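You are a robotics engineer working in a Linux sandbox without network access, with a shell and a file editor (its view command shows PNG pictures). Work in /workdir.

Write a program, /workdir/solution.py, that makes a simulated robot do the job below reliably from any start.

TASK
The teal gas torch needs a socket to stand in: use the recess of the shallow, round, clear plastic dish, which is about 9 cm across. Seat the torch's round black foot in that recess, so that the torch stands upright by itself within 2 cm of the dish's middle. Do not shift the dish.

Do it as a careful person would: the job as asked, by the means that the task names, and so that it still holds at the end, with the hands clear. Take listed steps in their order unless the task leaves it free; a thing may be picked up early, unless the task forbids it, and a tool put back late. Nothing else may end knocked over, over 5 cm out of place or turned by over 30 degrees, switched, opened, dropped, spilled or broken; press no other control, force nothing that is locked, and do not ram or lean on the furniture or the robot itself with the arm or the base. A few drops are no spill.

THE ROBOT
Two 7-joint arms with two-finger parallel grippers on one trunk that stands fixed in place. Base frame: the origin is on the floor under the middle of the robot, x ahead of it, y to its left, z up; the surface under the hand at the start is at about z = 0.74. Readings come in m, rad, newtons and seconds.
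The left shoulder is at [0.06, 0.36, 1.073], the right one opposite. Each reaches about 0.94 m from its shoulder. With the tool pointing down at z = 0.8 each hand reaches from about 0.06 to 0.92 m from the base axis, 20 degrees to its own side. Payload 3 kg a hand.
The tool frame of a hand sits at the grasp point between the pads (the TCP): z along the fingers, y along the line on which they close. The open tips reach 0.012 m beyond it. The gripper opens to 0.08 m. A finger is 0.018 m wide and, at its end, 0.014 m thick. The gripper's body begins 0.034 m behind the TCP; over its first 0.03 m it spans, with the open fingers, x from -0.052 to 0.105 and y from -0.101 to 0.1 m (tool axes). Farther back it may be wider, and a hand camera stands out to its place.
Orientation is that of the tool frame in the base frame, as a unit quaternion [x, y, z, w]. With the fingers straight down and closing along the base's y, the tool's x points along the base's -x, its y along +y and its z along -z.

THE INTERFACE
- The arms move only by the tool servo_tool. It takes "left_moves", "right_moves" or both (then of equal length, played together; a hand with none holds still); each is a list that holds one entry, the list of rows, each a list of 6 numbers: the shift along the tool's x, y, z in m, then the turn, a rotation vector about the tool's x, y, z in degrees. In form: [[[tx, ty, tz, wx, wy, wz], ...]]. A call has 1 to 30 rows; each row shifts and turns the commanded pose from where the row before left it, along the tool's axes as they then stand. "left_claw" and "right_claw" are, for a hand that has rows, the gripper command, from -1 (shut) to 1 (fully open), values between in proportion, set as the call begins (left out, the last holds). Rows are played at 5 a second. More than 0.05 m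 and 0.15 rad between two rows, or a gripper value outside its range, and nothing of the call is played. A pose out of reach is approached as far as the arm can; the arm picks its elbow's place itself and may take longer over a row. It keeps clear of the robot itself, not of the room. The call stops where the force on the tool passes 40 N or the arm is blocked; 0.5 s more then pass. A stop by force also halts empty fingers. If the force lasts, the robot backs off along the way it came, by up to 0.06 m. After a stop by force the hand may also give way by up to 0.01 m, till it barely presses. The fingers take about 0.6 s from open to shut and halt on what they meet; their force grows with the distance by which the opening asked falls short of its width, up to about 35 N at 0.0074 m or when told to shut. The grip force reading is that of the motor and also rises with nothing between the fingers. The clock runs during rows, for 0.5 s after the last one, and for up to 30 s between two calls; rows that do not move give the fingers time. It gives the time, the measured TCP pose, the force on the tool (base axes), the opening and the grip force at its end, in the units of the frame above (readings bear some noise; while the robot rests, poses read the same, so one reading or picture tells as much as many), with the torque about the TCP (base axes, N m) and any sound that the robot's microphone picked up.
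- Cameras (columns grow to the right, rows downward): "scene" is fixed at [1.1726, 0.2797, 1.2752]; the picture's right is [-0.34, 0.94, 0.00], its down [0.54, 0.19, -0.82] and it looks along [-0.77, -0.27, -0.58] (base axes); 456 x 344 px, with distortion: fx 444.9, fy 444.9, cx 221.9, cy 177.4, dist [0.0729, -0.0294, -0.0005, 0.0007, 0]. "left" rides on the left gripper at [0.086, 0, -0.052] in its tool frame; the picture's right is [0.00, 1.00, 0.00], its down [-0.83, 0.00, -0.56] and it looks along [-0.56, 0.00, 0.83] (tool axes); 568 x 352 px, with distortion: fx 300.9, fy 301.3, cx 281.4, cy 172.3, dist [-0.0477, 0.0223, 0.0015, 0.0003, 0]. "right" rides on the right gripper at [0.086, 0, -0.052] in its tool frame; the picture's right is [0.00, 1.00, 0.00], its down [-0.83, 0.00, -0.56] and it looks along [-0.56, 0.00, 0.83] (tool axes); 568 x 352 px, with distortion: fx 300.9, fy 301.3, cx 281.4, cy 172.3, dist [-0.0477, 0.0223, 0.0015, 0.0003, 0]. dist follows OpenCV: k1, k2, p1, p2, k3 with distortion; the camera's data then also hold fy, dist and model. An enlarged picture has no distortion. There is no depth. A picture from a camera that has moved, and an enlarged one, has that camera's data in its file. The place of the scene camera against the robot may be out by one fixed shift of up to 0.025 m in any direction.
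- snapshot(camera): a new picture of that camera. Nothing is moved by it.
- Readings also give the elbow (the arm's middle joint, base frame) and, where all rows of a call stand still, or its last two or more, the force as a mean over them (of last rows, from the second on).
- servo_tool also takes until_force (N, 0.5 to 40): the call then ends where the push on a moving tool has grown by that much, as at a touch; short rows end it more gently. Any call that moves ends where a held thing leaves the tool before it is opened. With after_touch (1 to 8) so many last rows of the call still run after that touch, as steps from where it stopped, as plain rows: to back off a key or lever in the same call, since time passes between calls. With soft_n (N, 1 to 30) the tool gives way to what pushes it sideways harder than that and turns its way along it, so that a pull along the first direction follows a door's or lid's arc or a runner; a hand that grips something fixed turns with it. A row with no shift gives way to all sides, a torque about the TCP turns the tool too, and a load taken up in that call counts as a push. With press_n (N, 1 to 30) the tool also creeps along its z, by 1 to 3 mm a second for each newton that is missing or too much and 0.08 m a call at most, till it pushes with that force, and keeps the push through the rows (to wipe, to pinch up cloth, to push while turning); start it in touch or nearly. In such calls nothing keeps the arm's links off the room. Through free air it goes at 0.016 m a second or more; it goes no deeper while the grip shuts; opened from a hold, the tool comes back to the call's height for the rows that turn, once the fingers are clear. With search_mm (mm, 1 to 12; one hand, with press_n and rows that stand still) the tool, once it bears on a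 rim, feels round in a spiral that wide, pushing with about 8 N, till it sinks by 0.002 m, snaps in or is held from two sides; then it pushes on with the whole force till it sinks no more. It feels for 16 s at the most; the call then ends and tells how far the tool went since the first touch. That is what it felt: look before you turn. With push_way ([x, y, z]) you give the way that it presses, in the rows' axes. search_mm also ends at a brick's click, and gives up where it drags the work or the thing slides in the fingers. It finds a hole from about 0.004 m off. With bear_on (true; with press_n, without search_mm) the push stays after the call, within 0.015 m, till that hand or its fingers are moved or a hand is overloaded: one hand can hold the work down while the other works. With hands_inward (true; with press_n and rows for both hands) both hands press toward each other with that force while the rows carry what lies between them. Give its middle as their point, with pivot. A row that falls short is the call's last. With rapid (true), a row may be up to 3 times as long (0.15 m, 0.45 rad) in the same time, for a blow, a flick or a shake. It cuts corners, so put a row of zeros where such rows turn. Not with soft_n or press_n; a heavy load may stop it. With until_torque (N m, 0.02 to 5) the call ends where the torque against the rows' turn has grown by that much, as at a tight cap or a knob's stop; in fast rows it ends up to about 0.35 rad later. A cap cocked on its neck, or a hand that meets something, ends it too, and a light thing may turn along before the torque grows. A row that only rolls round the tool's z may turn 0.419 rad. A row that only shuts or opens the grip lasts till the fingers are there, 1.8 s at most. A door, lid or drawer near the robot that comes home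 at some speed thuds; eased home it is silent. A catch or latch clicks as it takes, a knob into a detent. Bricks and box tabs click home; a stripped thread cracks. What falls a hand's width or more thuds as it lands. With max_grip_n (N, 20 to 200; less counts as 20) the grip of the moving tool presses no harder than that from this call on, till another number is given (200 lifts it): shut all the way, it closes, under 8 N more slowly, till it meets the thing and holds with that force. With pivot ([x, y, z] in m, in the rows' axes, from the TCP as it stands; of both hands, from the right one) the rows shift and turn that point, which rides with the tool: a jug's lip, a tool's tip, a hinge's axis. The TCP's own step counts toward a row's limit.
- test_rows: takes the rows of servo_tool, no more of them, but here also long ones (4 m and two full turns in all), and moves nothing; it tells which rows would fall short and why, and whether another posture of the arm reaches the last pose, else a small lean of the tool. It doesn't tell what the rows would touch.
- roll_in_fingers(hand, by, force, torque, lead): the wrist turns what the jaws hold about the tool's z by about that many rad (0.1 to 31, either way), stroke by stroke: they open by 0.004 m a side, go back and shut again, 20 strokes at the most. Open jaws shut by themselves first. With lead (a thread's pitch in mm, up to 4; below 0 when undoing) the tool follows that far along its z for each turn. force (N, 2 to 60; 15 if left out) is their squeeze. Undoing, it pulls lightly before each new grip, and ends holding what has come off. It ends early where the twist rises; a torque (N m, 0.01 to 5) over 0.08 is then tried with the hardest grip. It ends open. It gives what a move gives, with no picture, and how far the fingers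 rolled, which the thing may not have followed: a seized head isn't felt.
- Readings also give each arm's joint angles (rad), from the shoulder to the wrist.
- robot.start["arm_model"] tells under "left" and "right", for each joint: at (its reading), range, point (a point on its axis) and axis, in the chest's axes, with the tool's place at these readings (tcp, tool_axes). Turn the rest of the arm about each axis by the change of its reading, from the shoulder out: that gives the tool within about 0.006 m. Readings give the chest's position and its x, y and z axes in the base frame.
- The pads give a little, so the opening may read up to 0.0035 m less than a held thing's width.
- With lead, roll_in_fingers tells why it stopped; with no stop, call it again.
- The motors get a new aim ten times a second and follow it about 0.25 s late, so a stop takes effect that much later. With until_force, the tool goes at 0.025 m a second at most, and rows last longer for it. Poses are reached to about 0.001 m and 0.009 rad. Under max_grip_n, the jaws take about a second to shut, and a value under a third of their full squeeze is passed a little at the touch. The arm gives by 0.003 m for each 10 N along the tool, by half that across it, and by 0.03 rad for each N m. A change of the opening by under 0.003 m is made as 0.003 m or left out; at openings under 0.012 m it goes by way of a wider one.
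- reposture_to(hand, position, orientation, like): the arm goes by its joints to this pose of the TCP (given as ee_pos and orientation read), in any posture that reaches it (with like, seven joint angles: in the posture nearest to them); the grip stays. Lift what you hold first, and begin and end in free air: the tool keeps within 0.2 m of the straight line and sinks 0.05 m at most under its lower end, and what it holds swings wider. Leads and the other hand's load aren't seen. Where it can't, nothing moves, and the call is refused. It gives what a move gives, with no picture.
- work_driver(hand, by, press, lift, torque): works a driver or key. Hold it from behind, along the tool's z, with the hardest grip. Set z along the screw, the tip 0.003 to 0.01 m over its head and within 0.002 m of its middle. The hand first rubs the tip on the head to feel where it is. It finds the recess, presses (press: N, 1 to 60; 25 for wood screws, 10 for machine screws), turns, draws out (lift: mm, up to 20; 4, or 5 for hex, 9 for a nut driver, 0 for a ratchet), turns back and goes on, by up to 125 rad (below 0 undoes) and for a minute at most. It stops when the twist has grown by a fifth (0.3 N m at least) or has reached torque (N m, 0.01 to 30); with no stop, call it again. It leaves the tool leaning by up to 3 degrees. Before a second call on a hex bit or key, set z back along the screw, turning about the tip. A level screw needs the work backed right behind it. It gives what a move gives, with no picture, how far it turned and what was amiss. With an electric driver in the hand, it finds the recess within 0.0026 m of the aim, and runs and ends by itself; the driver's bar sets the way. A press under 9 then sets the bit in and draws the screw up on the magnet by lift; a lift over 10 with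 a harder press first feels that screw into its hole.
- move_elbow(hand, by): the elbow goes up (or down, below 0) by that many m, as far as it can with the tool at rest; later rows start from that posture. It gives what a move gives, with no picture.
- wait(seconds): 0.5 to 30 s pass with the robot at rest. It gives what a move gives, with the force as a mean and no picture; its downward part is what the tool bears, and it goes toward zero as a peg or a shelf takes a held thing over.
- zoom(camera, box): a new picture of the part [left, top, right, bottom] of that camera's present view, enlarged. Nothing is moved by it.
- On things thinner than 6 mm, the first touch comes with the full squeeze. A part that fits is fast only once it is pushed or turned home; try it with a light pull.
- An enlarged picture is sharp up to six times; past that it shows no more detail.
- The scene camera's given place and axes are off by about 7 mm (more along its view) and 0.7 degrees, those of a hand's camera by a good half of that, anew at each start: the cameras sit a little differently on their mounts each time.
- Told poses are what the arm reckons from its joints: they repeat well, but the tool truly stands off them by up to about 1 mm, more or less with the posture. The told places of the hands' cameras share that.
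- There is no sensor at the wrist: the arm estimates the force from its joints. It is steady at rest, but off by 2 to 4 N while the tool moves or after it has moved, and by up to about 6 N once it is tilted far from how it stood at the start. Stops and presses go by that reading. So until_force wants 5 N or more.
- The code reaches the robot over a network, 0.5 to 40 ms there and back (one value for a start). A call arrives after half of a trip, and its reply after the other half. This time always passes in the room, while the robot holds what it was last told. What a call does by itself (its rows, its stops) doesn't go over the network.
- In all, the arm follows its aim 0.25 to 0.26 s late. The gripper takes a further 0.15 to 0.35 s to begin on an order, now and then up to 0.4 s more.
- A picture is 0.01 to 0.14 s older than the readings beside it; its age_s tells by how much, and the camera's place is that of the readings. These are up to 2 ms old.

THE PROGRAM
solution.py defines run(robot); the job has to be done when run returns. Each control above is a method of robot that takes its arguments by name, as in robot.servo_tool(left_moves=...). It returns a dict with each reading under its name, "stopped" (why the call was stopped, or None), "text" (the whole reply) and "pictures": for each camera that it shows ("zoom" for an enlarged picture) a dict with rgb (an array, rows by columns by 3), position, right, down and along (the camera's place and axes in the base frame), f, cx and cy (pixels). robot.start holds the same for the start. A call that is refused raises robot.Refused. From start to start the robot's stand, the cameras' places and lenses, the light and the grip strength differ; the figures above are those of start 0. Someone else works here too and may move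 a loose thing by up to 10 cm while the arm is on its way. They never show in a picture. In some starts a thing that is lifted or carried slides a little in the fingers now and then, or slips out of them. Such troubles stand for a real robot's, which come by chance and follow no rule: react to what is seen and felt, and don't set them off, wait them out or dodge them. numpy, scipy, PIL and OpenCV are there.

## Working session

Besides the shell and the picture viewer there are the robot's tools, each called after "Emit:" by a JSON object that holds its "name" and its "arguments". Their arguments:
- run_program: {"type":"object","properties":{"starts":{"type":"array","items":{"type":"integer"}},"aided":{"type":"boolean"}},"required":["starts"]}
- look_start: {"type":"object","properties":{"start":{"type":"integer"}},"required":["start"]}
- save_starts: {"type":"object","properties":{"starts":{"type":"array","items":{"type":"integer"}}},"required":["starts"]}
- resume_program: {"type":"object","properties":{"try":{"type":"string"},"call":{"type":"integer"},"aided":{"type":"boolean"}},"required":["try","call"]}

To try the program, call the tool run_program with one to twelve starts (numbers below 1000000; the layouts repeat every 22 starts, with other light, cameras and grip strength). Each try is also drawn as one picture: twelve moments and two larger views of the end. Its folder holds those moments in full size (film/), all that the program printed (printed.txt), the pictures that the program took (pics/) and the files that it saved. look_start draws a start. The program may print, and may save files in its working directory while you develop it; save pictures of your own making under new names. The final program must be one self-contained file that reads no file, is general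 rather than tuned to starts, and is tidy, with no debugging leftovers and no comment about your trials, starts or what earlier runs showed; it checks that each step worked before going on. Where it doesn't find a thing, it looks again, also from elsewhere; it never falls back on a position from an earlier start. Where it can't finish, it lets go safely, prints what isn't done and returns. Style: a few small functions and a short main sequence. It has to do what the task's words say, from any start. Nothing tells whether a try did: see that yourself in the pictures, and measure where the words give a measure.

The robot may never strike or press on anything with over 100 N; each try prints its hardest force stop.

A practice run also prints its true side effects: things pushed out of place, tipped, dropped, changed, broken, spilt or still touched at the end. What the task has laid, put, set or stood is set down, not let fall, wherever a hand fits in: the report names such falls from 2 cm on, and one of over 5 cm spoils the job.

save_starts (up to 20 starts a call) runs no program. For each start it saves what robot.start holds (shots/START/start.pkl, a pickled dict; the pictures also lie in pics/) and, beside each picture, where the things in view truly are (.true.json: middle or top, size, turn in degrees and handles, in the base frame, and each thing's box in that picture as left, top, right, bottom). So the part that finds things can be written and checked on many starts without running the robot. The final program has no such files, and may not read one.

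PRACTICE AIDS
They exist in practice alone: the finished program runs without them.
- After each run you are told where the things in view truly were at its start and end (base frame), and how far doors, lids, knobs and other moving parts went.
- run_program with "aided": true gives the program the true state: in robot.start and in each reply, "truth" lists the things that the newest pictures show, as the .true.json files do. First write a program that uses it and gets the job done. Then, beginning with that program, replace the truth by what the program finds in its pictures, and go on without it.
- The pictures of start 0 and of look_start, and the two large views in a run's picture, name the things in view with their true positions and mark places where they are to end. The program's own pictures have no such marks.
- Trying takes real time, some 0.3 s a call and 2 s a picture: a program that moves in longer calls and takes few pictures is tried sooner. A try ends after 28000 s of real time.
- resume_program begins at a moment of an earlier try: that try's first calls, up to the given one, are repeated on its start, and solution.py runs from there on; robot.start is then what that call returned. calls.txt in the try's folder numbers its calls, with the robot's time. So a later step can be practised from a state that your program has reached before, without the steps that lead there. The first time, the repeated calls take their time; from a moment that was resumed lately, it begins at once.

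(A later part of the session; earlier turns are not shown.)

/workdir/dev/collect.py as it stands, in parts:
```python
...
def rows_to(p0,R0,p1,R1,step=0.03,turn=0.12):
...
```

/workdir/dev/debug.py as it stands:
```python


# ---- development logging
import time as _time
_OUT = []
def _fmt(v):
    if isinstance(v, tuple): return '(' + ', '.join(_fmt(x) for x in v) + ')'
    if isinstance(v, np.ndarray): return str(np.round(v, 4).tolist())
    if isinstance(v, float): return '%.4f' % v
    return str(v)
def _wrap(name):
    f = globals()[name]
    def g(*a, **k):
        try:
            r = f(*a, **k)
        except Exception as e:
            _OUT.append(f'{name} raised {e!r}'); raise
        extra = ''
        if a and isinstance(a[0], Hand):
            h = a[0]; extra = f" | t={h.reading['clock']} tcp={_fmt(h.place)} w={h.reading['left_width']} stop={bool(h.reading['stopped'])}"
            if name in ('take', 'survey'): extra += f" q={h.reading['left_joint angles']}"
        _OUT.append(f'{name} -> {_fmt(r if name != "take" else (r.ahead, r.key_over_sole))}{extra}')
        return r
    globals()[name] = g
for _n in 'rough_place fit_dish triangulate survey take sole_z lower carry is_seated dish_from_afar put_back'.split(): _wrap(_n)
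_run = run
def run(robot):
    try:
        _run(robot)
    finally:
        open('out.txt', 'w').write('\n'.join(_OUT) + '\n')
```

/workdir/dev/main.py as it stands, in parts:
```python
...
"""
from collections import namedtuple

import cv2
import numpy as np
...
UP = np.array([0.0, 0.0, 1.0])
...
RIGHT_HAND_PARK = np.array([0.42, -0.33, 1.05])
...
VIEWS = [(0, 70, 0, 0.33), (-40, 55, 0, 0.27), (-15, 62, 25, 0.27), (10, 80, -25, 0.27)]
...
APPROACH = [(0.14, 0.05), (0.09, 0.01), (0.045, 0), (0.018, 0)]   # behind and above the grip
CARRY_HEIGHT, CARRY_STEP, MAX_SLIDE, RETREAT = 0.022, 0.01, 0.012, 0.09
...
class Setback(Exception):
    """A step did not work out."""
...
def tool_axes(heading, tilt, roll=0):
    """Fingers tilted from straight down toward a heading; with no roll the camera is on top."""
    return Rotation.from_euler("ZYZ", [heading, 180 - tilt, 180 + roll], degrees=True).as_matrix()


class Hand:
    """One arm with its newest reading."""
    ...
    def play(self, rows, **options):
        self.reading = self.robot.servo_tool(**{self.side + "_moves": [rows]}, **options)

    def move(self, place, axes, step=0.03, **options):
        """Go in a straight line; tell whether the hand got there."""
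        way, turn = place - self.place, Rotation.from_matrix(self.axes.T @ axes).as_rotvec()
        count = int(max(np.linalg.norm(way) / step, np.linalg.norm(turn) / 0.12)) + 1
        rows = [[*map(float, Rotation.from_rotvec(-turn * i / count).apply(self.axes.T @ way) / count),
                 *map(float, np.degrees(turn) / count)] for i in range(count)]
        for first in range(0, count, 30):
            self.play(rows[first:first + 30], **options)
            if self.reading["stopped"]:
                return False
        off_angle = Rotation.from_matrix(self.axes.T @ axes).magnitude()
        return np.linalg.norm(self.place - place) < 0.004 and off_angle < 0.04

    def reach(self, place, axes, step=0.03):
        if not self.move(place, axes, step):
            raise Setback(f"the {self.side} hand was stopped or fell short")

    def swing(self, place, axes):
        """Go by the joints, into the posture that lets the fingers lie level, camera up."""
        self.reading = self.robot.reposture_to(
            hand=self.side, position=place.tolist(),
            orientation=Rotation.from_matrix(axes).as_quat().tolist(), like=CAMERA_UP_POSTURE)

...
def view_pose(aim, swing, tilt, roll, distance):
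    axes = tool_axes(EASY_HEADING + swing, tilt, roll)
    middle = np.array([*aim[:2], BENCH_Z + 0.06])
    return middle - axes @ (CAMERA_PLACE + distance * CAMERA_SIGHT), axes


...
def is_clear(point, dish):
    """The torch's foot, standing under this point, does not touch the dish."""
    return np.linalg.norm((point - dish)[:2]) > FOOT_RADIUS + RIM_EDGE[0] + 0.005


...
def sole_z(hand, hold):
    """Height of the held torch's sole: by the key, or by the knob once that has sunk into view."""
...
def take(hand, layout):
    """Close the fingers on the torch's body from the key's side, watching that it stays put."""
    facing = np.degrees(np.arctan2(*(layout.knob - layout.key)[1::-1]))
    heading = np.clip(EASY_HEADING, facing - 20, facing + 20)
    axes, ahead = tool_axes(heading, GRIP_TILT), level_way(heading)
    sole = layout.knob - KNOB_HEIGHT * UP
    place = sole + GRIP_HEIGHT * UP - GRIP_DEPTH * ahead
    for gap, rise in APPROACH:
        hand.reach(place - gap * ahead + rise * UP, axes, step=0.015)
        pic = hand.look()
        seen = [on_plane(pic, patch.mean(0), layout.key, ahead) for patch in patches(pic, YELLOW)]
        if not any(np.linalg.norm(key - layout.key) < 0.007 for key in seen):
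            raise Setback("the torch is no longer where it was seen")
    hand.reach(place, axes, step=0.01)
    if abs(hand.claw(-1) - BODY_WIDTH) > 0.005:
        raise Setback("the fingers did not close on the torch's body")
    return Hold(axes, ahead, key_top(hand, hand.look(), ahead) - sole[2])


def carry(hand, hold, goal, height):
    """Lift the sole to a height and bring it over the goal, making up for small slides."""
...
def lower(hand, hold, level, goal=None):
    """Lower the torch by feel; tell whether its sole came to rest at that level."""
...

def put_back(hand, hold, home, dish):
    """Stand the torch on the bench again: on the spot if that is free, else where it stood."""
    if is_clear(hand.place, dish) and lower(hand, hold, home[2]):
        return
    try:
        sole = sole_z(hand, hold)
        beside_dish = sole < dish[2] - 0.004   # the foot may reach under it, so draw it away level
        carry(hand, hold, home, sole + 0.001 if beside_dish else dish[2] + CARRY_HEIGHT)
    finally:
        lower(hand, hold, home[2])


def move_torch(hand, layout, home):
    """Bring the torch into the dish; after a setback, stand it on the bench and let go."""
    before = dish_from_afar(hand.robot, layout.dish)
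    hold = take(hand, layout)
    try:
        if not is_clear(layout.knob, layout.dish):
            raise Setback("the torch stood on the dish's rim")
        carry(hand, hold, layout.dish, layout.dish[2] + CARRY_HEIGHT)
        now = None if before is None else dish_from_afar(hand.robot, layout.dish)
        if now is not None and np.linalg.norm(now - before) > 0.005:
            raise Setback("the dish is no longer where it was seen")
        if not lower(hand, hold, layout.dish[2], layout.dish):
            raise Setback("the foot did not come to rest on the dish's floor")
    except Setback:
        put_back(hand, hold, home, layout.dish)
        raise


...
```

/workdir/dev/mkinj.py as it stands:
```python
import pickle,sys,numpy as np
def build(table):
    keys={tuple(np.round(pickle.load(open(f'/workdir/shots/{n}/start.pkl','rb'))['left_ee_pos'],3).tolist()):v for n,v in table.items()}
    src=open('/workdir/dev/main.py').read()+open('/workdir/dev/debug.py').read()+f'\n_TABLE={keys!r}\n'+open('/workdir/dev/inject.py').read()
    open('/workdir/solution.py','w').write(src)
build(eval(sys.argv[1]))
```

```bash
cd /workdir/dev; echo == 25; grep -v "fit_dish\|sole_z" ../runs/017_start25/out.txt | cut -c1-200 | sed -n 1,42p; echo == 22;  grep -v "fit_dish\|sole_z" ../runs/017_start22/out.txt | cut -c1-200 | sed -n 14,26p
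```

```text
== 25
rough_place -> [0.7092, 0.001, 0.902]
triangulate -> (([0.7144, -0.0054, 0.8984], [0.6961, 0.0133, 0.869], [0.8004, 0.1066, 0.7494]), [-0.0058, -0.0044, 0.0046, -0.0003, -0.005, 0.0075])
survey -> ([0.7144, -0.0054, 0.8984], [0.6961, 0.0133, 0.869], [0.8004, 0.1066, 0.7494]) | t=13.2 tcp=[0.6361, 0.1614, 0.8874] w=0.0799 stop=False q=[0.187, 0.408, 0.052, 2.335, 2.707, 1.021, 0.593]
   T torch [0.723, -0.016, 0.818] y-135.0 t0;  dish [0.799, 0.106, 0.754] y-135.0 t0;  knob [0.713, -0.006, 0.901] yNone tNone;  tile [0.799, 0.106, 0.744] y-45.0 t0
take -> ([0.7071, -0.7071, 0.0], 0.1402) | t=22.5 tcp=[0.7117, -0.003, 0.8107] w=0.0393 stop=False q=[0.389, 0.876, 0.054, 1.765, 2.723, 1.0, 0.154]
   T torch [0.725, -0.016, 0.818] y-133.0 t0;  dish [0.799, 0.106, 0.754] y-135.0 t0;  knob [0.714, -0.005, 0.901] yNone tNone;  tile [0.799, 0.106, 0.744] y-45.0 t0
carry raised Setback('the torch slipped in the fingers')
lower -> True | t=25.6 tcp=[0.7122, -0.0035, 0.8462] w=0.0389 stop=True
triangulate -> (([0.7159, -0.005, 0.8993], [0.6968, 0.013, 0.8704], [0.801, 0.1062, 0.7498]), [-0.0049, -0.0052, 0.0055, -0.0025, -0.0074, 0.008])
survey -> ([0.7159, -0.005, 0.8993], [0.6968, 0.013, 0.8704], [0.801, 0.1062, 0.7498]) | t=37.9 tcp=[0.6374, 0.1612, 0.888] w=0.0799 stop=False q=[0.098, 0.412, 0.14, 2.327, 2.695, 0.998, 0.56]
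take -> ([0.7071, -0.7071, 0.0], 0.1402) | t=46.8 tcp=[0.7139, -0.0029, 0.8112] w=0.0393 stop=False q=[0.321, 0.883, 0.126, 1.754, 2.697, 0.977, 0.119]
   T torch [0.726, -0.013, 0.822] y-131.0 t0;  dish [0.799, 0.106, 0.754] y-135.0 t0;  knob [0.715, -0.003, 0.905] yNone tNone;  tile [0.799, 0.106, 0.744] y-45.0 t0
carry raised Setback('the torch slipped in the fingers')
lower -> True | t=49.5 tcp=[0.7142, -0.0031, 0.8414] w=0.0389 stop=True
triangulate -> (([0.7165, -0.0038, 0.9003], [0.6966, 0.0134, 0.8713], [0.7992, 0.107, 0.751]), [-0.0037, -0.0038, 0.0042, 0.0037, -0.0089, 0.0012])
survey -> ([0.7165, -0.0038, 0.9003], [0.6966, 0.0134, 0.8713], [0.7992, 0.107, 0.751]) | t=61.4 tcp=[0.6382, 0.1602, 0.8891] w=0.0799 stop=False q=[0.01, 0.417, 0.225, 2.32, 2.684, 0.981, 0.543]
take -> ([0.7071, -0.7071, 0.0], 0.1402) | t=70.3 tcp=[0.7138, -0.0017, 0.8127] w=0.0393 stop=False q=[0.241, 0.89, 0.208, 1.749, 2.651, 0.949, 0.089]
   T torch [0.728, -0.013, 0.853] y-130.0 t0;  dish [0.799, 0.106, 0.754] y-135.0 t0;  knob [0.716, -0.003, 0.936] yNone tNone;  tile [0.799, 0.106, 0.744] y-45.0 t0
   T torch [0.729, -0.023, 0.853] y-130.0 t1;  dish [0.799, 0.106, 0.754] y-135.0 t0;  knob [0.717, -0.014, 0.936] yNone tNone;  tile [0.799, 0.106, 0.744] y-45.0 t0
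   T torch [0.73, -0.033, 0.852] y-130.0 t0;  dish [0.799, 0.106, 0.754] y-135.0 t0;  knob [0.719, -0.023, 0.935] yNone tNone;  tile [0.799, 0.106, 0.744] y-45.0 t0
   T torch [0.732, -0.042, 0.853] y-130.0 t0;  dish [0.799, 0.106, 0.754] y-135.0 t0;  knob [0.72, -0.033, 0.936] yNone tNone;  tile [0.799, 0.106, 0.744] y-45.0 t0
   T torch [0.735, -0.051, 0.853] y-130.0 t0;  dish [0.799, 0.106, 0.754] y-135.0 t0;  knob [0.723, -0.042, 0.936] yNone tNone;  tile [0.799, 0.106, 0.744] y-45.0 t0
   T torch [0.735, -0.062, 0.852] y-130.0 t0;  dish [0.799, 0.106, 0.754] y-135.0 t0;  knob [0.723, -0.052, 0.935] yNone tNone;  tile [0.799, 0.106, 0.744] y-45.0 t0
   T torch [0.738, -0.071, 0.854] y-131.0 t0;  dish [0.799, 0.106, 0.754] y-135.0 t0;  knob [0.727, -0.06, 0.937] yNone tNone;  tile [0.799, 0.106, 0.744] y-45.0 t0
   T torch [0.741, -0.081, 0.852] y-130.0 t0;  dish [0.799, 0.106, 0.754] y-135.0 t0;  knob [0.729, -0.072, 0.936] yNone tNone;  tile [0.799, 0.106, 0.744] y-45.0 t0
   T torch [0.742, -0.09, 0.853] y-130.0 t0;  dish [0.799, 0.106, 0.754] y-135.0 t0;  knob [0.73, -0.081, 0.936] yNone tNone;  tile [0.799, 0.106, 0.744] y-45.0 t0
   T torch [0.743, -0.1, 0.853] y-130.0 t0;  dish [0.799, 0.106, 0.754] y-135.0 t0;  knob [0.732, -0.091, 0.936] yNone tNone;  tile [0.799, 0.106, 0.744] y-45.0 t0
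   T torch [0.746, -0.109, 0.852] y-128.0 t0;  dish [0.799, 0.106, 0.754] y-135.0 t0;  knob [0.733, -0.1, 0.935] yNone tNone;  tile [0.799, 0.106, 0.744] y-45.0 t0
carry -> None | t=79.8 tcp=[0.732, -0.098, 0.8468] w=0.0393 stop=False
MOVED torch [0.816, -0.155, 0.765] y145.0 t98;  dish [0.799, 0.106, 0.754] y-135.0 t0;  tile [0.799, 0.106, 0.744] y-45.0 t0
is_seated -> False
dish_from_afar -> [0.8042, 0.0969, 0.751]
take raised Setback('the torch is no longer where it was seen')
triangulate raised Setback('the knob was not seen from enough sides')
survey raised Setback('the knob was not seen from enough sides')
rough_place -> [0.75, -0.15]
triangulate raised Setback('the knob was not seen from enough sides')
survey raised Setback('the knob was not seen from enough sides')
rough_place -> [0.75, 0.0]
triangulate raised Setback('the knob was not seen from enough sides')
survey raised Setback('the knob was not seen from enough sides')
rough_place -> [0.75, 0.25]
== 22
   T torch [0.651, 0.015, 0.853] y-135.0 t1;  dish [0.799, 0.106, 0.754] y-135.0 t0;  knob [0.642, 0.026, 0.936] yNone tNone;  tile [0.799, 0.106, 0.744] y-45.0 t0
   T torch [0.642, 0.019, 0.853] y-135.0 t0;  dish [0.799, 0.106, 0.754] y-135.0 t0;  knob [0.631, 0.03, 0.936] yNone tNone;  tile [0.799, 0.106, 0.744] y-45.0 t0
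   T torch [0.633, 0.023, 0.852] y-135.0 t0;  dish [0.799, 0.106, 0.754] y-135.0 t0;  knob [0.622, 0.034, 0.936] yNone tNone;  tile [0.799, 0.106, 0.744] y-45.0 t0
carry -> None | t=31.5 tcp=[0.6204, 0.0362, 0.846] w=0.0392 stop=False
MOVED torch [0.634, 0.058, 0.822] y-93.0 t18;  dish [0.799, 0.106, 0.754] y-135.0 t0;  knob [0.637, 0.078, 0.905] yNone tNone;  tile [0.799, 0.106, 0.744] y-45.0 t0
is_seated -> False
dish_from_afar -> [0.8032, 0.0994, 0.7504]
take raised Setback('the torch is no longer where it was seen')
triangulate raised Setback('the views do not agree with each other')
survey raised Setback('the views do not agree with each other')
rough_place -> [0.6412, 0.0785, 0.902]
triangulate raised Setback('the views do not agree with each other')
survey raised Setback('the views do not agree with each other')
```

```bash
cd /workdir/dev; echo == 26; grep -v "fit_dish\|sole_z" ../runs/017_start26/out.txt | cut -c1-220 | sed -n 1,62p
```

```text
== 26
rough_place -> [0.8066, -0.0773, 0.902]
triangulate -> (([0.7823, -0.076, 0.9], [0.7639, -0.0571, 0.8709], [0.8687, 0.0359, 0.7513]), [-0.0026, -0.0032, 0.0027, 0.0026, -0.0005, -0.0025])
survey -> ([0.7823, -0.076, 0.9], [0.7639, -0.0571, 0.8709], [0.8687, 0.0359, 0.7513]) | t=13.8 tcp=[0.7071, 0.0933, 0.8879] w=0.08 stop=False q=[-0.682, 1.105, 1.077, 1.922, 2.749, 0.555, -0.241]
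   T torch [0.794, -0.087, 0.818] y-135.0 t0;  dish [0.87, 0.035, 0.754] y-135.0 t0;  knob [0.783, -0.076, 0.901] yNone tNone;  tile [0.87, 0.035, 0.744] y-45.0 t0
take -> ([0.7071, -0.7071, 0.0], 0.1402) | t=22.7 tcp=[0.78, -0.0738, 0.8125] w=0.0394 stop=False q=[-0.052, 1.384, 0.866, 1.178, 2.36, 0.473, -0.243]
   T torch [0.793, -0.088, 0.853] y-135.0 t0;  dish [0.87, 0.035, 0.754] y-135.0 t0;  knob [0.783, -0.077, 0.936] yNone tNone;  tile [0.87, 0.035, 0.744] y-45.0 t0
   T torch [0.802, -0.088, 0.853] y-135.0 t0;  dish [0.87, 0.035, 0.754] y-135.0 t0;  knob [0.792, -0.077, 0.937] yNone tNone;  tile [0.87, 0.035, 0.744] y-45.0 t0
   T torch [0.812, -0.088, 0.853] y-135.0 t0;  dish [0.87, 0.035, 0.754] y-135.0 t0;  knob [0.802, -0.077, 0.937] yNone tNone;  tile [0.87, 0.035, 0.744] y-45.0 t0
   T torch [0.821, -0.087, 0.853] y-135.0 t0;  dish [0.87, 0.035, 0.754] y-135.0 t0;  knob [0.81, -0.077, 0.936] yNone tNone;  tile [0.87, 0.035, 0.744] y-45.0 t0
   T torch [0.829, -0.088, 0.853] y-135.0 t0;  dish [0.87, 0.035, 0.754] y-135.0 t0;  knob [0.818, -0.078, 0.937] yNone tNone;  tile [0.87, 0.035, 0.744] y-45.0 t0
   T torch [0.839, -0.088, 0.853] y-135.0 t0;  dish [0.87, 0.035, 0.754] y-135.0 t0;  knob [0.829, -0.077, 0.937] yNone tNone;  tile [0.87, 0.035, 0.744] y-45.0 t0
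   T torch [0.848, -0.087, 0.853] y-135.0 t0;  dish [0.87, 0.035, 0.754] y-135.0 t0;  knob [0.837, -0.076, 0.937] yNone tNone;  tile [0.87, 0.035, 0.744] y-45.0 t0
   T torch [0.856, -0.088, 0.853] y-135.0 t0;  dish [0.87, 0.035, 0.754] y-135.0 t0;  knob [0.846, -0.078, 0.937] yNone tNone;  tile [0.87, 0.035, 0.744] y-45.0 t0
   T torch [0.865, -0.088, 0.853] y-135.0 t0;  dish [0.87, 0.035, 0.754] y-135.0 t0;  knob [0.855, -0.077, 0.936] yNone tNone;  tile [0.87, 0.035, 0.744] y-45.0 t0
   T torch [0.875, -0.088, 0.853] y-135.0 t0;  dish [0.87, 0.035, 0.754] y-135.0 t0;  knob [0.865, -0.077, 0.936] yNone tNone;  tile [0.87, 0.035, 0.744] y-45.0 t0
carry raised Setback('the left hand was stopped or fell short')
lower -> True | t=36.0 tcp=[0.8579, -0.0733, 0.8189] w=0.0394 stop=False
triangulate -> (([0.8608, -0.0761, 0.9007], [0.8427, -0.0577, 0.8711], [0.8691, 0.036, 0.7515]), [-0.0021, -0.0044, 0.0037, 0.0016, -0.0023, -0.0054])
survey -> ([0.8608, -0.0761, 0.9007], [0.8427, -0.0577, 0.8711], [0.8691, 0.036, 0.7515]) | t=48.9 tcp=[0.7458, 0.0928, 0.8886] w=0.0793 stop=False q=[0.335, 0.654, -0.012, 1.866, 2.74, 0.812, 0.682]
take -> ([0.7071, -0.7071, 0.0], 0.1432) | t=58.4 tcp=[0.856, -0.0713, 0.8129] w=0.0391 stop=False q=[0.529, 1.536, -0.141, 0.51, 2.545, 0.494, 0.665]
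   T torch [0.871, -0.087, 0.852] y-135.0 t1;  dish [0.87, 0.035, 0.754] y-135.0 t0;  knob [0.86, -0.076, 0.935] yNone tNone;  tile [0.87, 0.035, 0.744] y-45.0 t0
   T torch [0.879, -0.089, 0.854] y-135.0 t1;  dish [0.87, 0.035, 0.754] y-135.0 t0;  knob [0.867, -0.078, 0.937] yNone tNone;  tile [0.87, 0.035, 0.744] y-45.0 t0
carry raised Setback('the left hand was stopped or fell short')
lower -> False | t=64.3 tcp=[0.8614, -0.0729, 0.8285] w=0.0391 stop=False
triangulate -> (([0.8666, -0.078, 0.8997], [0.8487, -0.0596, 0.8701], [0.8696, 0.0357, 0.7506]), [-0.0031, -0.0043, 0.0042, 0.002, -0.0003, -0.0046])
survey -> ([0.8666, -0.078, 0.8997], [0.8487, -0.0596, 0.8701], [0.8696, 0.0357, 0.7506]) | t=76.2 tcp=[0.7472, 0.0935, 0.8887] w=0.0798 stop=False q=[0.351, 0.658, -0.03, 1.864, 2.742, 0.819, 0.684]
take raised Setback('the left hand was stopped or fell short')
rough_place -> [0.8899, -0.0812, 0.902]
triangulate -> (([0.8806, -0.0604, 0.8999], [0.8717, -0.0367, 0.8702], [0.8696, 0.0371, 0.7508]), [-0.0033, -0.0039, 0.0036, 0.0033, 0.0005, -0.0063])
survey -> ([0.8806, -0.0604, 0.8999], [0.8717, -0.0367, 0.8702], [0.8696, 0.0371, 0.7508]) | t=95.0 tcp=[0.7549, 0.1005, 0.8873] w=0.0798 stop=False q=[-0.588, 1.126, 1.031, 1.728, 2.648, 0.45, -0.105]
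   T torch [0.887, -0.075, 0.818] y-159.0 t0;  dish [0.87, 0.037, 0.754] y-134.0 t0;  tile [0.871, 0.037, 0.744] y-44.0 t0;  knob [0.881, -0.061, 0.901] yNone tNone
is_seated -> False
dish_from_afar -> [0.8958, 0.0347, 0.7508]
take raised Setback('the left hand was stopped or fell short')
triangulate -> (([0.8801, -0.0605, 0.9002], [0.8715, -0.0368, 0.8705], [0.87, 0.0372, 0.751]), [-0.003, -0.0041, 0.0036, 0.0001, -0.0001, -0.0011])
survey -> ([0.8801, -0.0605, 0.9002], [0.8715, -0.0368, 0.8705], [0.87, 0.0372, 0.751]) | t=114.8 tcp=[0.7553, 0.102, 0.8884] w=0.0798 stop=False q=[-0.635, 1.201, 1.091, 1.719, 2.683, 0.428, -0.232]
   T torch [0.887, -0.075, 0.818] y-159.0 t0;  dish [0.87, 0.037, 0.754] y-134.0 t0;  tile [0.871, 0.037, 0.744] y-44.0 t0;  knob [0.881, -0.061, 0.901] yNone tNone
is_seated -> False
dish_from_afar -> [0.8958, 0.0348, 0.751]
take raised Setback('the left hand was stopped or fell short')
triangulate -> (([0.8798, -0.0606, 0.9004], [0.8711, -0.0366, 0.8709], [0.8695, 0.0375, 0.7513]), [-0.0021, -0.0035, 0.0032, 0.0006, -0.0017, -0.0017])
survey -> ([0.8798, -0.0606, 0.9004], [0.8711, -0.0366, 0.8709], [0.8695, 0.0375, 0.7513]) | t=135.7 tcp=[0.7563, 0.1013, 0.8888] w=0.0798 stop=False q=[-0.576, 1.105, 1.014, 1.73, 2.653, 0.461, -0.091]
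   T torch [0.887, -0.075, 0.818] y-159.0 t0;  dish [0.87, 0.037, 0.754] y-134.0 t0;  tile [0.871, 0.037, 0.744] y-44.0 t0;  knob [0.881, -0.061, 0.901] yNone tNone
is_seated -> False
dish_from_afar -> [0.8957, 0.0351, 0.7513]
take raised Setback('the left hand was stopped or fell short')
triangulate -> (([0.8788, -0.0602, 0.9012], [0.8701, -0.0364, 0.8716], [0.8686, 0.0375, 0.7522]), [-0.0025, -0.002, 0.002, 0.0036, 0.0008, -0.0006])
survey -> ([0.8788, -0.0602, 0.9012], [0.8701, -0.0364, 0.8716], [0.8686, 0.0375, 0.7522]) | t=156.5 tcp=[0.756, 0.1017, 0.8878] w=0.0798 stop=False q=[-0.625, 1.19, 1.082, 1.716, 2.655, 0.426, -0.194]
   T torch [0.887, -0.075, 0.818] y-159.0 t0;  dish [0.87, 0.037, 0.754] y-134.0 t0;  tile [0.871, 0.037, 0.744] y-44.0 t0;  knob [0.881, -0.061, 0.901] yNone tNone
is_seated -> False
dish_from_afar -> [0.8956, 0.0358, 0.7522]
take raised Setback('the left hand was stopped or fell short')
triangulate -> (([0.8802, -0.0604, 0.9002], [0.8715, -0.0367, 0.8705], [0.8695, 0.0379, 0.7513]), [-0.0019, -0.0037, 0.0033, 0.001, -0.0038, -0.0023])
survey -> ([0.8802, -0.0604, 0.9002], [0.8715, -0.0367, 0.8705], [0.8695, 0.0379, 0.7513]) | t=176.7 tcp=[0.7561, 0.1035, 0.8871] w=0.0798 stop=False q=[-0.597, 1.133, 1.037, 1.726, 2.655, 0.447, -0.122]
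   T torch [0.887, -0.075, 0.818] y-159.0 t0;  dish [0.87, 0.037, 0.754] y-134.0 t0;  tile [0.871, 0.037, 0.744] y-44.0 t0;  knob [0.881, -0.061, 0.901] yNone tNone
is_seated -> False
dish_from_afar -> [0.8957, 0.0351, 0.7513]
take raised Setback('the left hand was stopped or fell short')
triangulate -> (([0.8798, -0.0601, 0.9005], [0.871, -0.0362, 0.871], [0.8697, 0.039, 0.751]), [-0.0026, -0.003, 0.003, 0.0028, -0.0004, -0.0016])
survey -> ([0.8798, -0.0601, 0.9005], [0.871, -0.0362, 0.871], [0.8697, 0.039, 0.751]) | t=197.9 tcp=[0.7555, 0.102, 0.8886] w=0.0798 stop=False q=[-0.627, 1.183, 1.08, 1.721, 2.686, 0.431, -0.22]
   T torch [0.887, -0.075, 0.818] y-159.0 t0;  dish [0.87, 0.038, 0.754] y-134.0 t0;  tile [0.871, 0.037, 0.744] y-44.0 t0;  knob [0.881, -0.061, 0.901] yNone tNone
is_seated -> False
```

View /workdir/runs/017_start22/film.png

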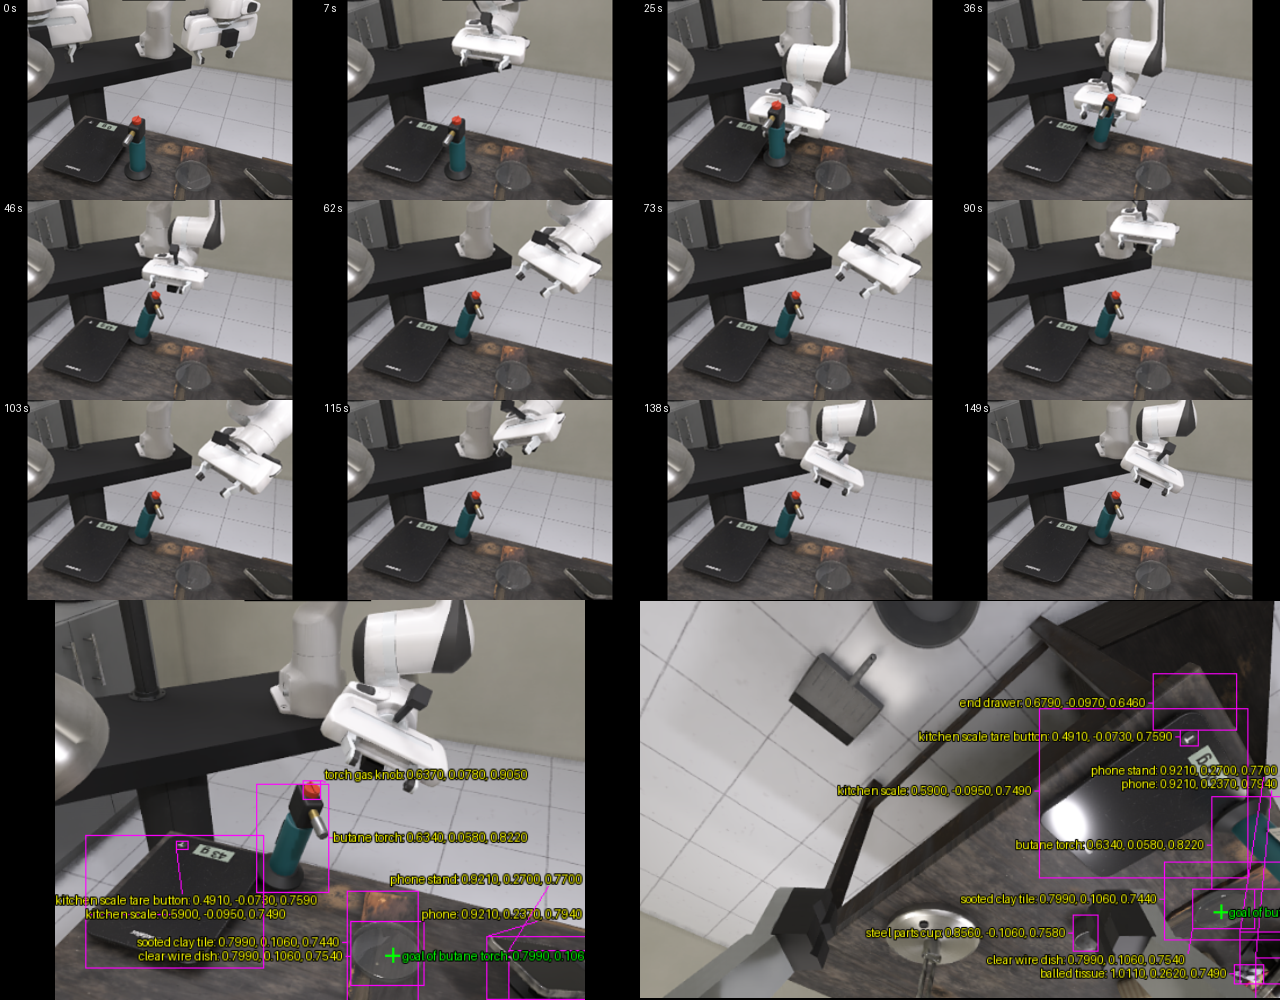

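```bash
cd /workdir/dev; cat main.py > ../solution.py; cat >> ../solution.py <<'E'
def run(robot):
    hand = Hand(robot, "left")
    Hand(robot, "right").move(RIGHT_HAND_PARK, tool_axes(0, 0, 180))
    aim=np.array([0.83,-0.02,0.8])
    place, axes = view_pose(aim, *VIEWS[0]); hand.swing(place + 0.08 * UP, axes)
    for v in VIEWS: hand.move(*view_pose(aim,*v))
    for x,y,hd,tl in [(0.783,-0.076,-45,85),(0.84,-0.076,-45,85),(0.85,-0.076,-45,85),(0.86,-0.076,-45,85),(0.87,-0.076,-45,85),(0.88,-0.076,-45,85),(0.87,-0.076,-28,85),(0.88,-0.076,-28,85),(0.87,-0.12,-30,85),(0.87,-0.12,-30,75)]:
        ax=tool_axes(hd,tl); way=hand.axes.T@(np.array([x,y,0.814])-hand.place); t=np.degrees(Rotation.from_matrix(hand.axes.T@ax).as_rotvec())
        r=robot.test_rows(left_moves=[[[*map(float,way),*map(float,t)]]])
        print(x,y,hd,tl,{k:v for k,v in r.items() if k!='truth'})
E
```

```text
(no output)
```

Emit:
{"name": "run_program", "arguments": {"starts": [26], "aided": true}}

```text
start 26: the program ran to its end; ended at 13 s after 16 calls; force stops 0; side effects: none; picture: runs/018_start26/film.png
truly, at the start (base frame, m): butane torch middle [0.794, -0.087, 0.818], turned -135.0 degrees; clear wire dish middle [0.87, 0.035, 0.754], turned -135.0 degrees; kitchen scale tare button middle [0.561, -0.144, 0.759], slid to -0.0 (shut 0.0, open 0.002); torch gas knob middle [0.783, -0.076, 0.901], turned to 0.0 degrees (shut 0.0, open 120.0); kitchen scale middle [0.661, -0.166, 0.749], turned -135.0 degrees; torch igniter key middle [0.765, -0.057, 0.871], slid to -0.0 (shut 0.0, open 0.005); end drawer middle [0.75, -0.168, 0.646], slid to 0.0 (shut 0.0, open 0.32); desk lamp middle [0.884, -0.375, 0.968], turned -135.0 degrees; steel parts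 cup middle [0.926, -0.177, 0.758], turned -135.0 degrees
truly, at the end (base frame, m): butane torch middle [0.794, -0.087, 0.818], turned -135.0 degrees; clear wire dish middle [0.87, 0.035, 0.754], turned -135.0 degrees; torch igniter key middle [0.765, -0.057, 0.871], slid to -0.0 (shut 0.0, open 0.005); torch gas knob middle [0.783, -0.076, 0.901], turned to 0.0 degrees (shut 0.0, open 120.0); sooted clay tile middle [0.87, 0.035, 0.744], turned -45.0 degrees; kitchen scale middle [0.661, -0.166, 0.749], turned -135.0 degrees; phone middle [0.992, 0.166, 0.794], turned -177.0 degrees; kitchen scale tare button middle [0.561, -0.144, 0.759], slid to -0.0 (shut 0.0, open 0.002); phone stand middle [0.992, 0.2, 0.77], turned -177.0 degrees; wire drawer middle [0.923, 0.006, 0.646], slid to 0.0 (shut 0.0, open 0.32); small plastic disc middle [0.99, 0.269, 0.742], turned -135.0 degrees; end drawer middle [0.75, -0.168, 0.646], slid to 0.0 (shut 0.0, open 0.32); steel parts cup middle [0.926, -0.177, 0.758], turned -135.0 degrees; balled tissue middle [1.081, 0.191, 0.749]; striped tissue pack middle [1.108, 0.037, 0.768]; beeswax block middle [0.983, 0.276, 0.622], turned -145.0 degrees
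truly, parts that move: kitchen scale tare button slides from 0 (shut) to 2 (open) mm: -0 at the start, -0 to -0 on the way, -0 at the end; torch gas knob turns from 0 (shut) to 120 (open) degrees: 0 at the start, 0 to 0 on the way, 0 at the end; torch igniter key slides from 0 (shut) to 5 (open) mm: -0 at the start, -0 to -0 on the way, -0 at the end; end drawer slides from 0 (shut) to 320 (open) mm: 0 at the start, 0 to 0 on the way, 0 at the end; wire drawer slides from 0 (shut) to 320 (open) mm: 0 at the start, 0 to 0 on the way, 0 at the end
l short: row 1 (row 1: the arm is stretched; short by 0.008 m and 0.017 rad; no clear posture reaches the last pose from here)', 'left hand would fall short': 'row 1 (row 1: the arm is stretched; short by 0.008 m and 0.017 rad; no clear posture reaches the last pose from here)', 'pictures': {}}
0.87 -0.076 -45 85 {'stopped': None, 'text': 'left hand would fall short: row 1 (row 1: the arm is stretched; short by 0.017 m and 0.035 rad; no clear posture reaches the last pose from here)', 'left hand would fall short': 'row 1 (row 1: the arm is stretched; short by 0.017 m and 0.035 rad; no clear posture reaches the last pose from here)', 'pictures': {}}
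0.88 -0.076 -45 85 {'stopped': None, 'text': 'left hand would fall short: row 1 (row 1: the arm is stretched; short by 0.025 m and 0.052 rad; no clear posture reaches the last pose from here)', 'left hand would fall short': 'row 1 (row 1: the arm is stretched; short by 0.025 m and 0.052 rad; no clear posture reaches the last pose from here)', 'pictures': {}}
0.87 -0.076 -28 85 {'stopped': None, 'text': 'left hand would fall short: row 1 (row 1: the arm is stretched; short by 0.021 m and 0.035 rad; no clear posture reaches the last pose from here)', 'left hand would fall short': 'row 1 (row 1: the arm is stretched; short by 0.021 m and 0.035 rad; no clear posture reaches the last pose from here)', 'pictures': {}}
0.88 -0.076 -28 85 {'stopped': None, 'text': 'left hand would fall short: row 1 (row 1: the arm is stretched; short by 0.031 m and 0.052 rad; no clear posture reaches the last pose from here)', 'left hand would fall short': 'row 1 (row 1: the arm is stretched; short by 0.031 m and 0.052 rad; no clear posture reaches the last pose from here)', 'pictures': {}}
0.87 -0.12 -30 85 {'stopped': None, 'text': 'left hand would fall short: row 1 (row 1: the arm is stretched; short by 0.046 m and 0.07 rad; no clear posture reaches the last pose from here)', 'left hand would fall short': 'row 1 (row 1: the arm is stretched; short by 0.046 m and 0.07 rad; no clear posture reaches the last pose from here)', 'pictures': {}}
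0.87 -0.12 -30 75 {'stopped': None, 'text': 'left hand would fall short: row 1 (row 1: joint 5 at its end (1 is at the shoulder); short by 0.162 m and 0.262 rad; no clear posture reaches the last pose from here)', 'left hand would fall short': 'row 1 (row 1: joint 5 at its end (1 is at the shoulder); short by 0.162 m and 0.262 rad; no clear posture reaches the last pose from here)', 'pictures': {}}
```

```bash
cd /workdir; cut -c1-420 runs/018_start26/printed.txt | head -4
```

```text
0.783 -0.076 -45 85 {'stopped': None, 'text': 'every row is in reach', 'every row is in reach': '', 'pictures': {}}
0.84 -0.076 -45 85 {'stopped': None, 'text': 'every row is in reach', 'every row is in reach': '', 'pictures': {}}
0.85 -0.076 -45 85 {'stopped': None, 'text': 'every row is in reach', 'every row is in reach': '', 'pictures': {}}
0.86 -0.076 -45 85 {'stopped': None, 'text': 'left hand would fall short: row 1 (row 1: the arm is stretched; short by 0.008 m and 0.017 rad; no clear posture reaches the last pose from here)', 'left hand would fall short': 'row 1 (row 1: the arm is stretched; short by 0.008 m and 0.017 rad; no clear posture reaches the last pose from here)', 'pictures': {}}
```

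```bash
cd /workdir/dev; python - <<'E'
s=open('main.py').read()
a=s.index('    def move(self'); b=s.index('    def reach(self')
s=s[:a]+'''    def rows_to(self, place, axes, step=0.03):
        """Rows that lead to a pose in a straight line."""
        way = self.axes.T @ (place - self.place)
        turn = Rotation.from_matrix(self.axes.T @ axes).as_rotvec()
        count = int(max(np.linalg.norm(way) / step, np.linalg.norm(turn) / 0.12)) + 1
        return [[*map(float, Rotation.from_rotvec(-turn * i / count).apply(way) / count),
                 *map(float, np.degrees(turn) / count)] for i in range(count)]

    def is_too_far(self, place, axes):
        reply = self.robot.test_rows(**{self.side + "_moves": [self.rows_to(place, axes)]})
        return "stretched" in reply["text"]

    def move(self, place, axes, step=0.03, **options):
        """Go to a pose; tell whether the hand got there."""
        rows = self.rows_to(place, axes, step)
        for first in range(0, len(rows), 30):
            self.play(rows[first:first + 30], **options)
            if self.reading["stopped"]:
                return False
        off_angle = Rotation.from_matrix(self.axes.T @ axes).magnitude()
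        return np.linalg.norm(self.place - place) < 0.004 and off_angle < 0.04

'''+s[b:]
s=s.replace('''    for gap, rise in APPROACH:
''','''    if hand.is_too_far(place, axes):
        raise Setback("the torch stands out of reach")
    for gap, rise in APPROACH:
''')
a=s.index('def put_back'); b=s.index('def move_torch')
s=s[:a]+'''def put_back(hand, hold, home, dish):
    """Stand the torch on the bench again: on the spot if that is free, else where it stood."""
    for _ in range(3):
        with suppress(Setback):
            if is_clear(hand.place, dish) and lower(hand, hold, home[2]):
                return
            sole = sole_z(hand, hold)
            beside_dish = sole < dish[2] - 0.004   # the foot may reach under it: draw it away level
            carry(hand, hold, home, sole + 0.001 if beside_dish else dish[2] + CARRY_HEIGHT)
    lower(hand, hold, home[2])


'''+s[b:]
s=s.replace('from collections import namedtuple\n','from collections import namedtuple\nfrom contextlib import suppress\n')
open('main.py','w').write(s)
E
awk 'length>100{print FILENAME": "FNR": "length}' main.py; python -m pyflakes main.py 2>&1 | head; python mkinj.py "{15:('slack',10,14),21:('slack',12,15,17),25:('slack',99),23:('slack',99),22:('slack',15),24:('slack',9,11)}"
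```

```text
main.py: 22: 101
main.py: 87: 101
main.py: 166: 103
main.py: 218: 101
python3.13: No module named pyflakes
```

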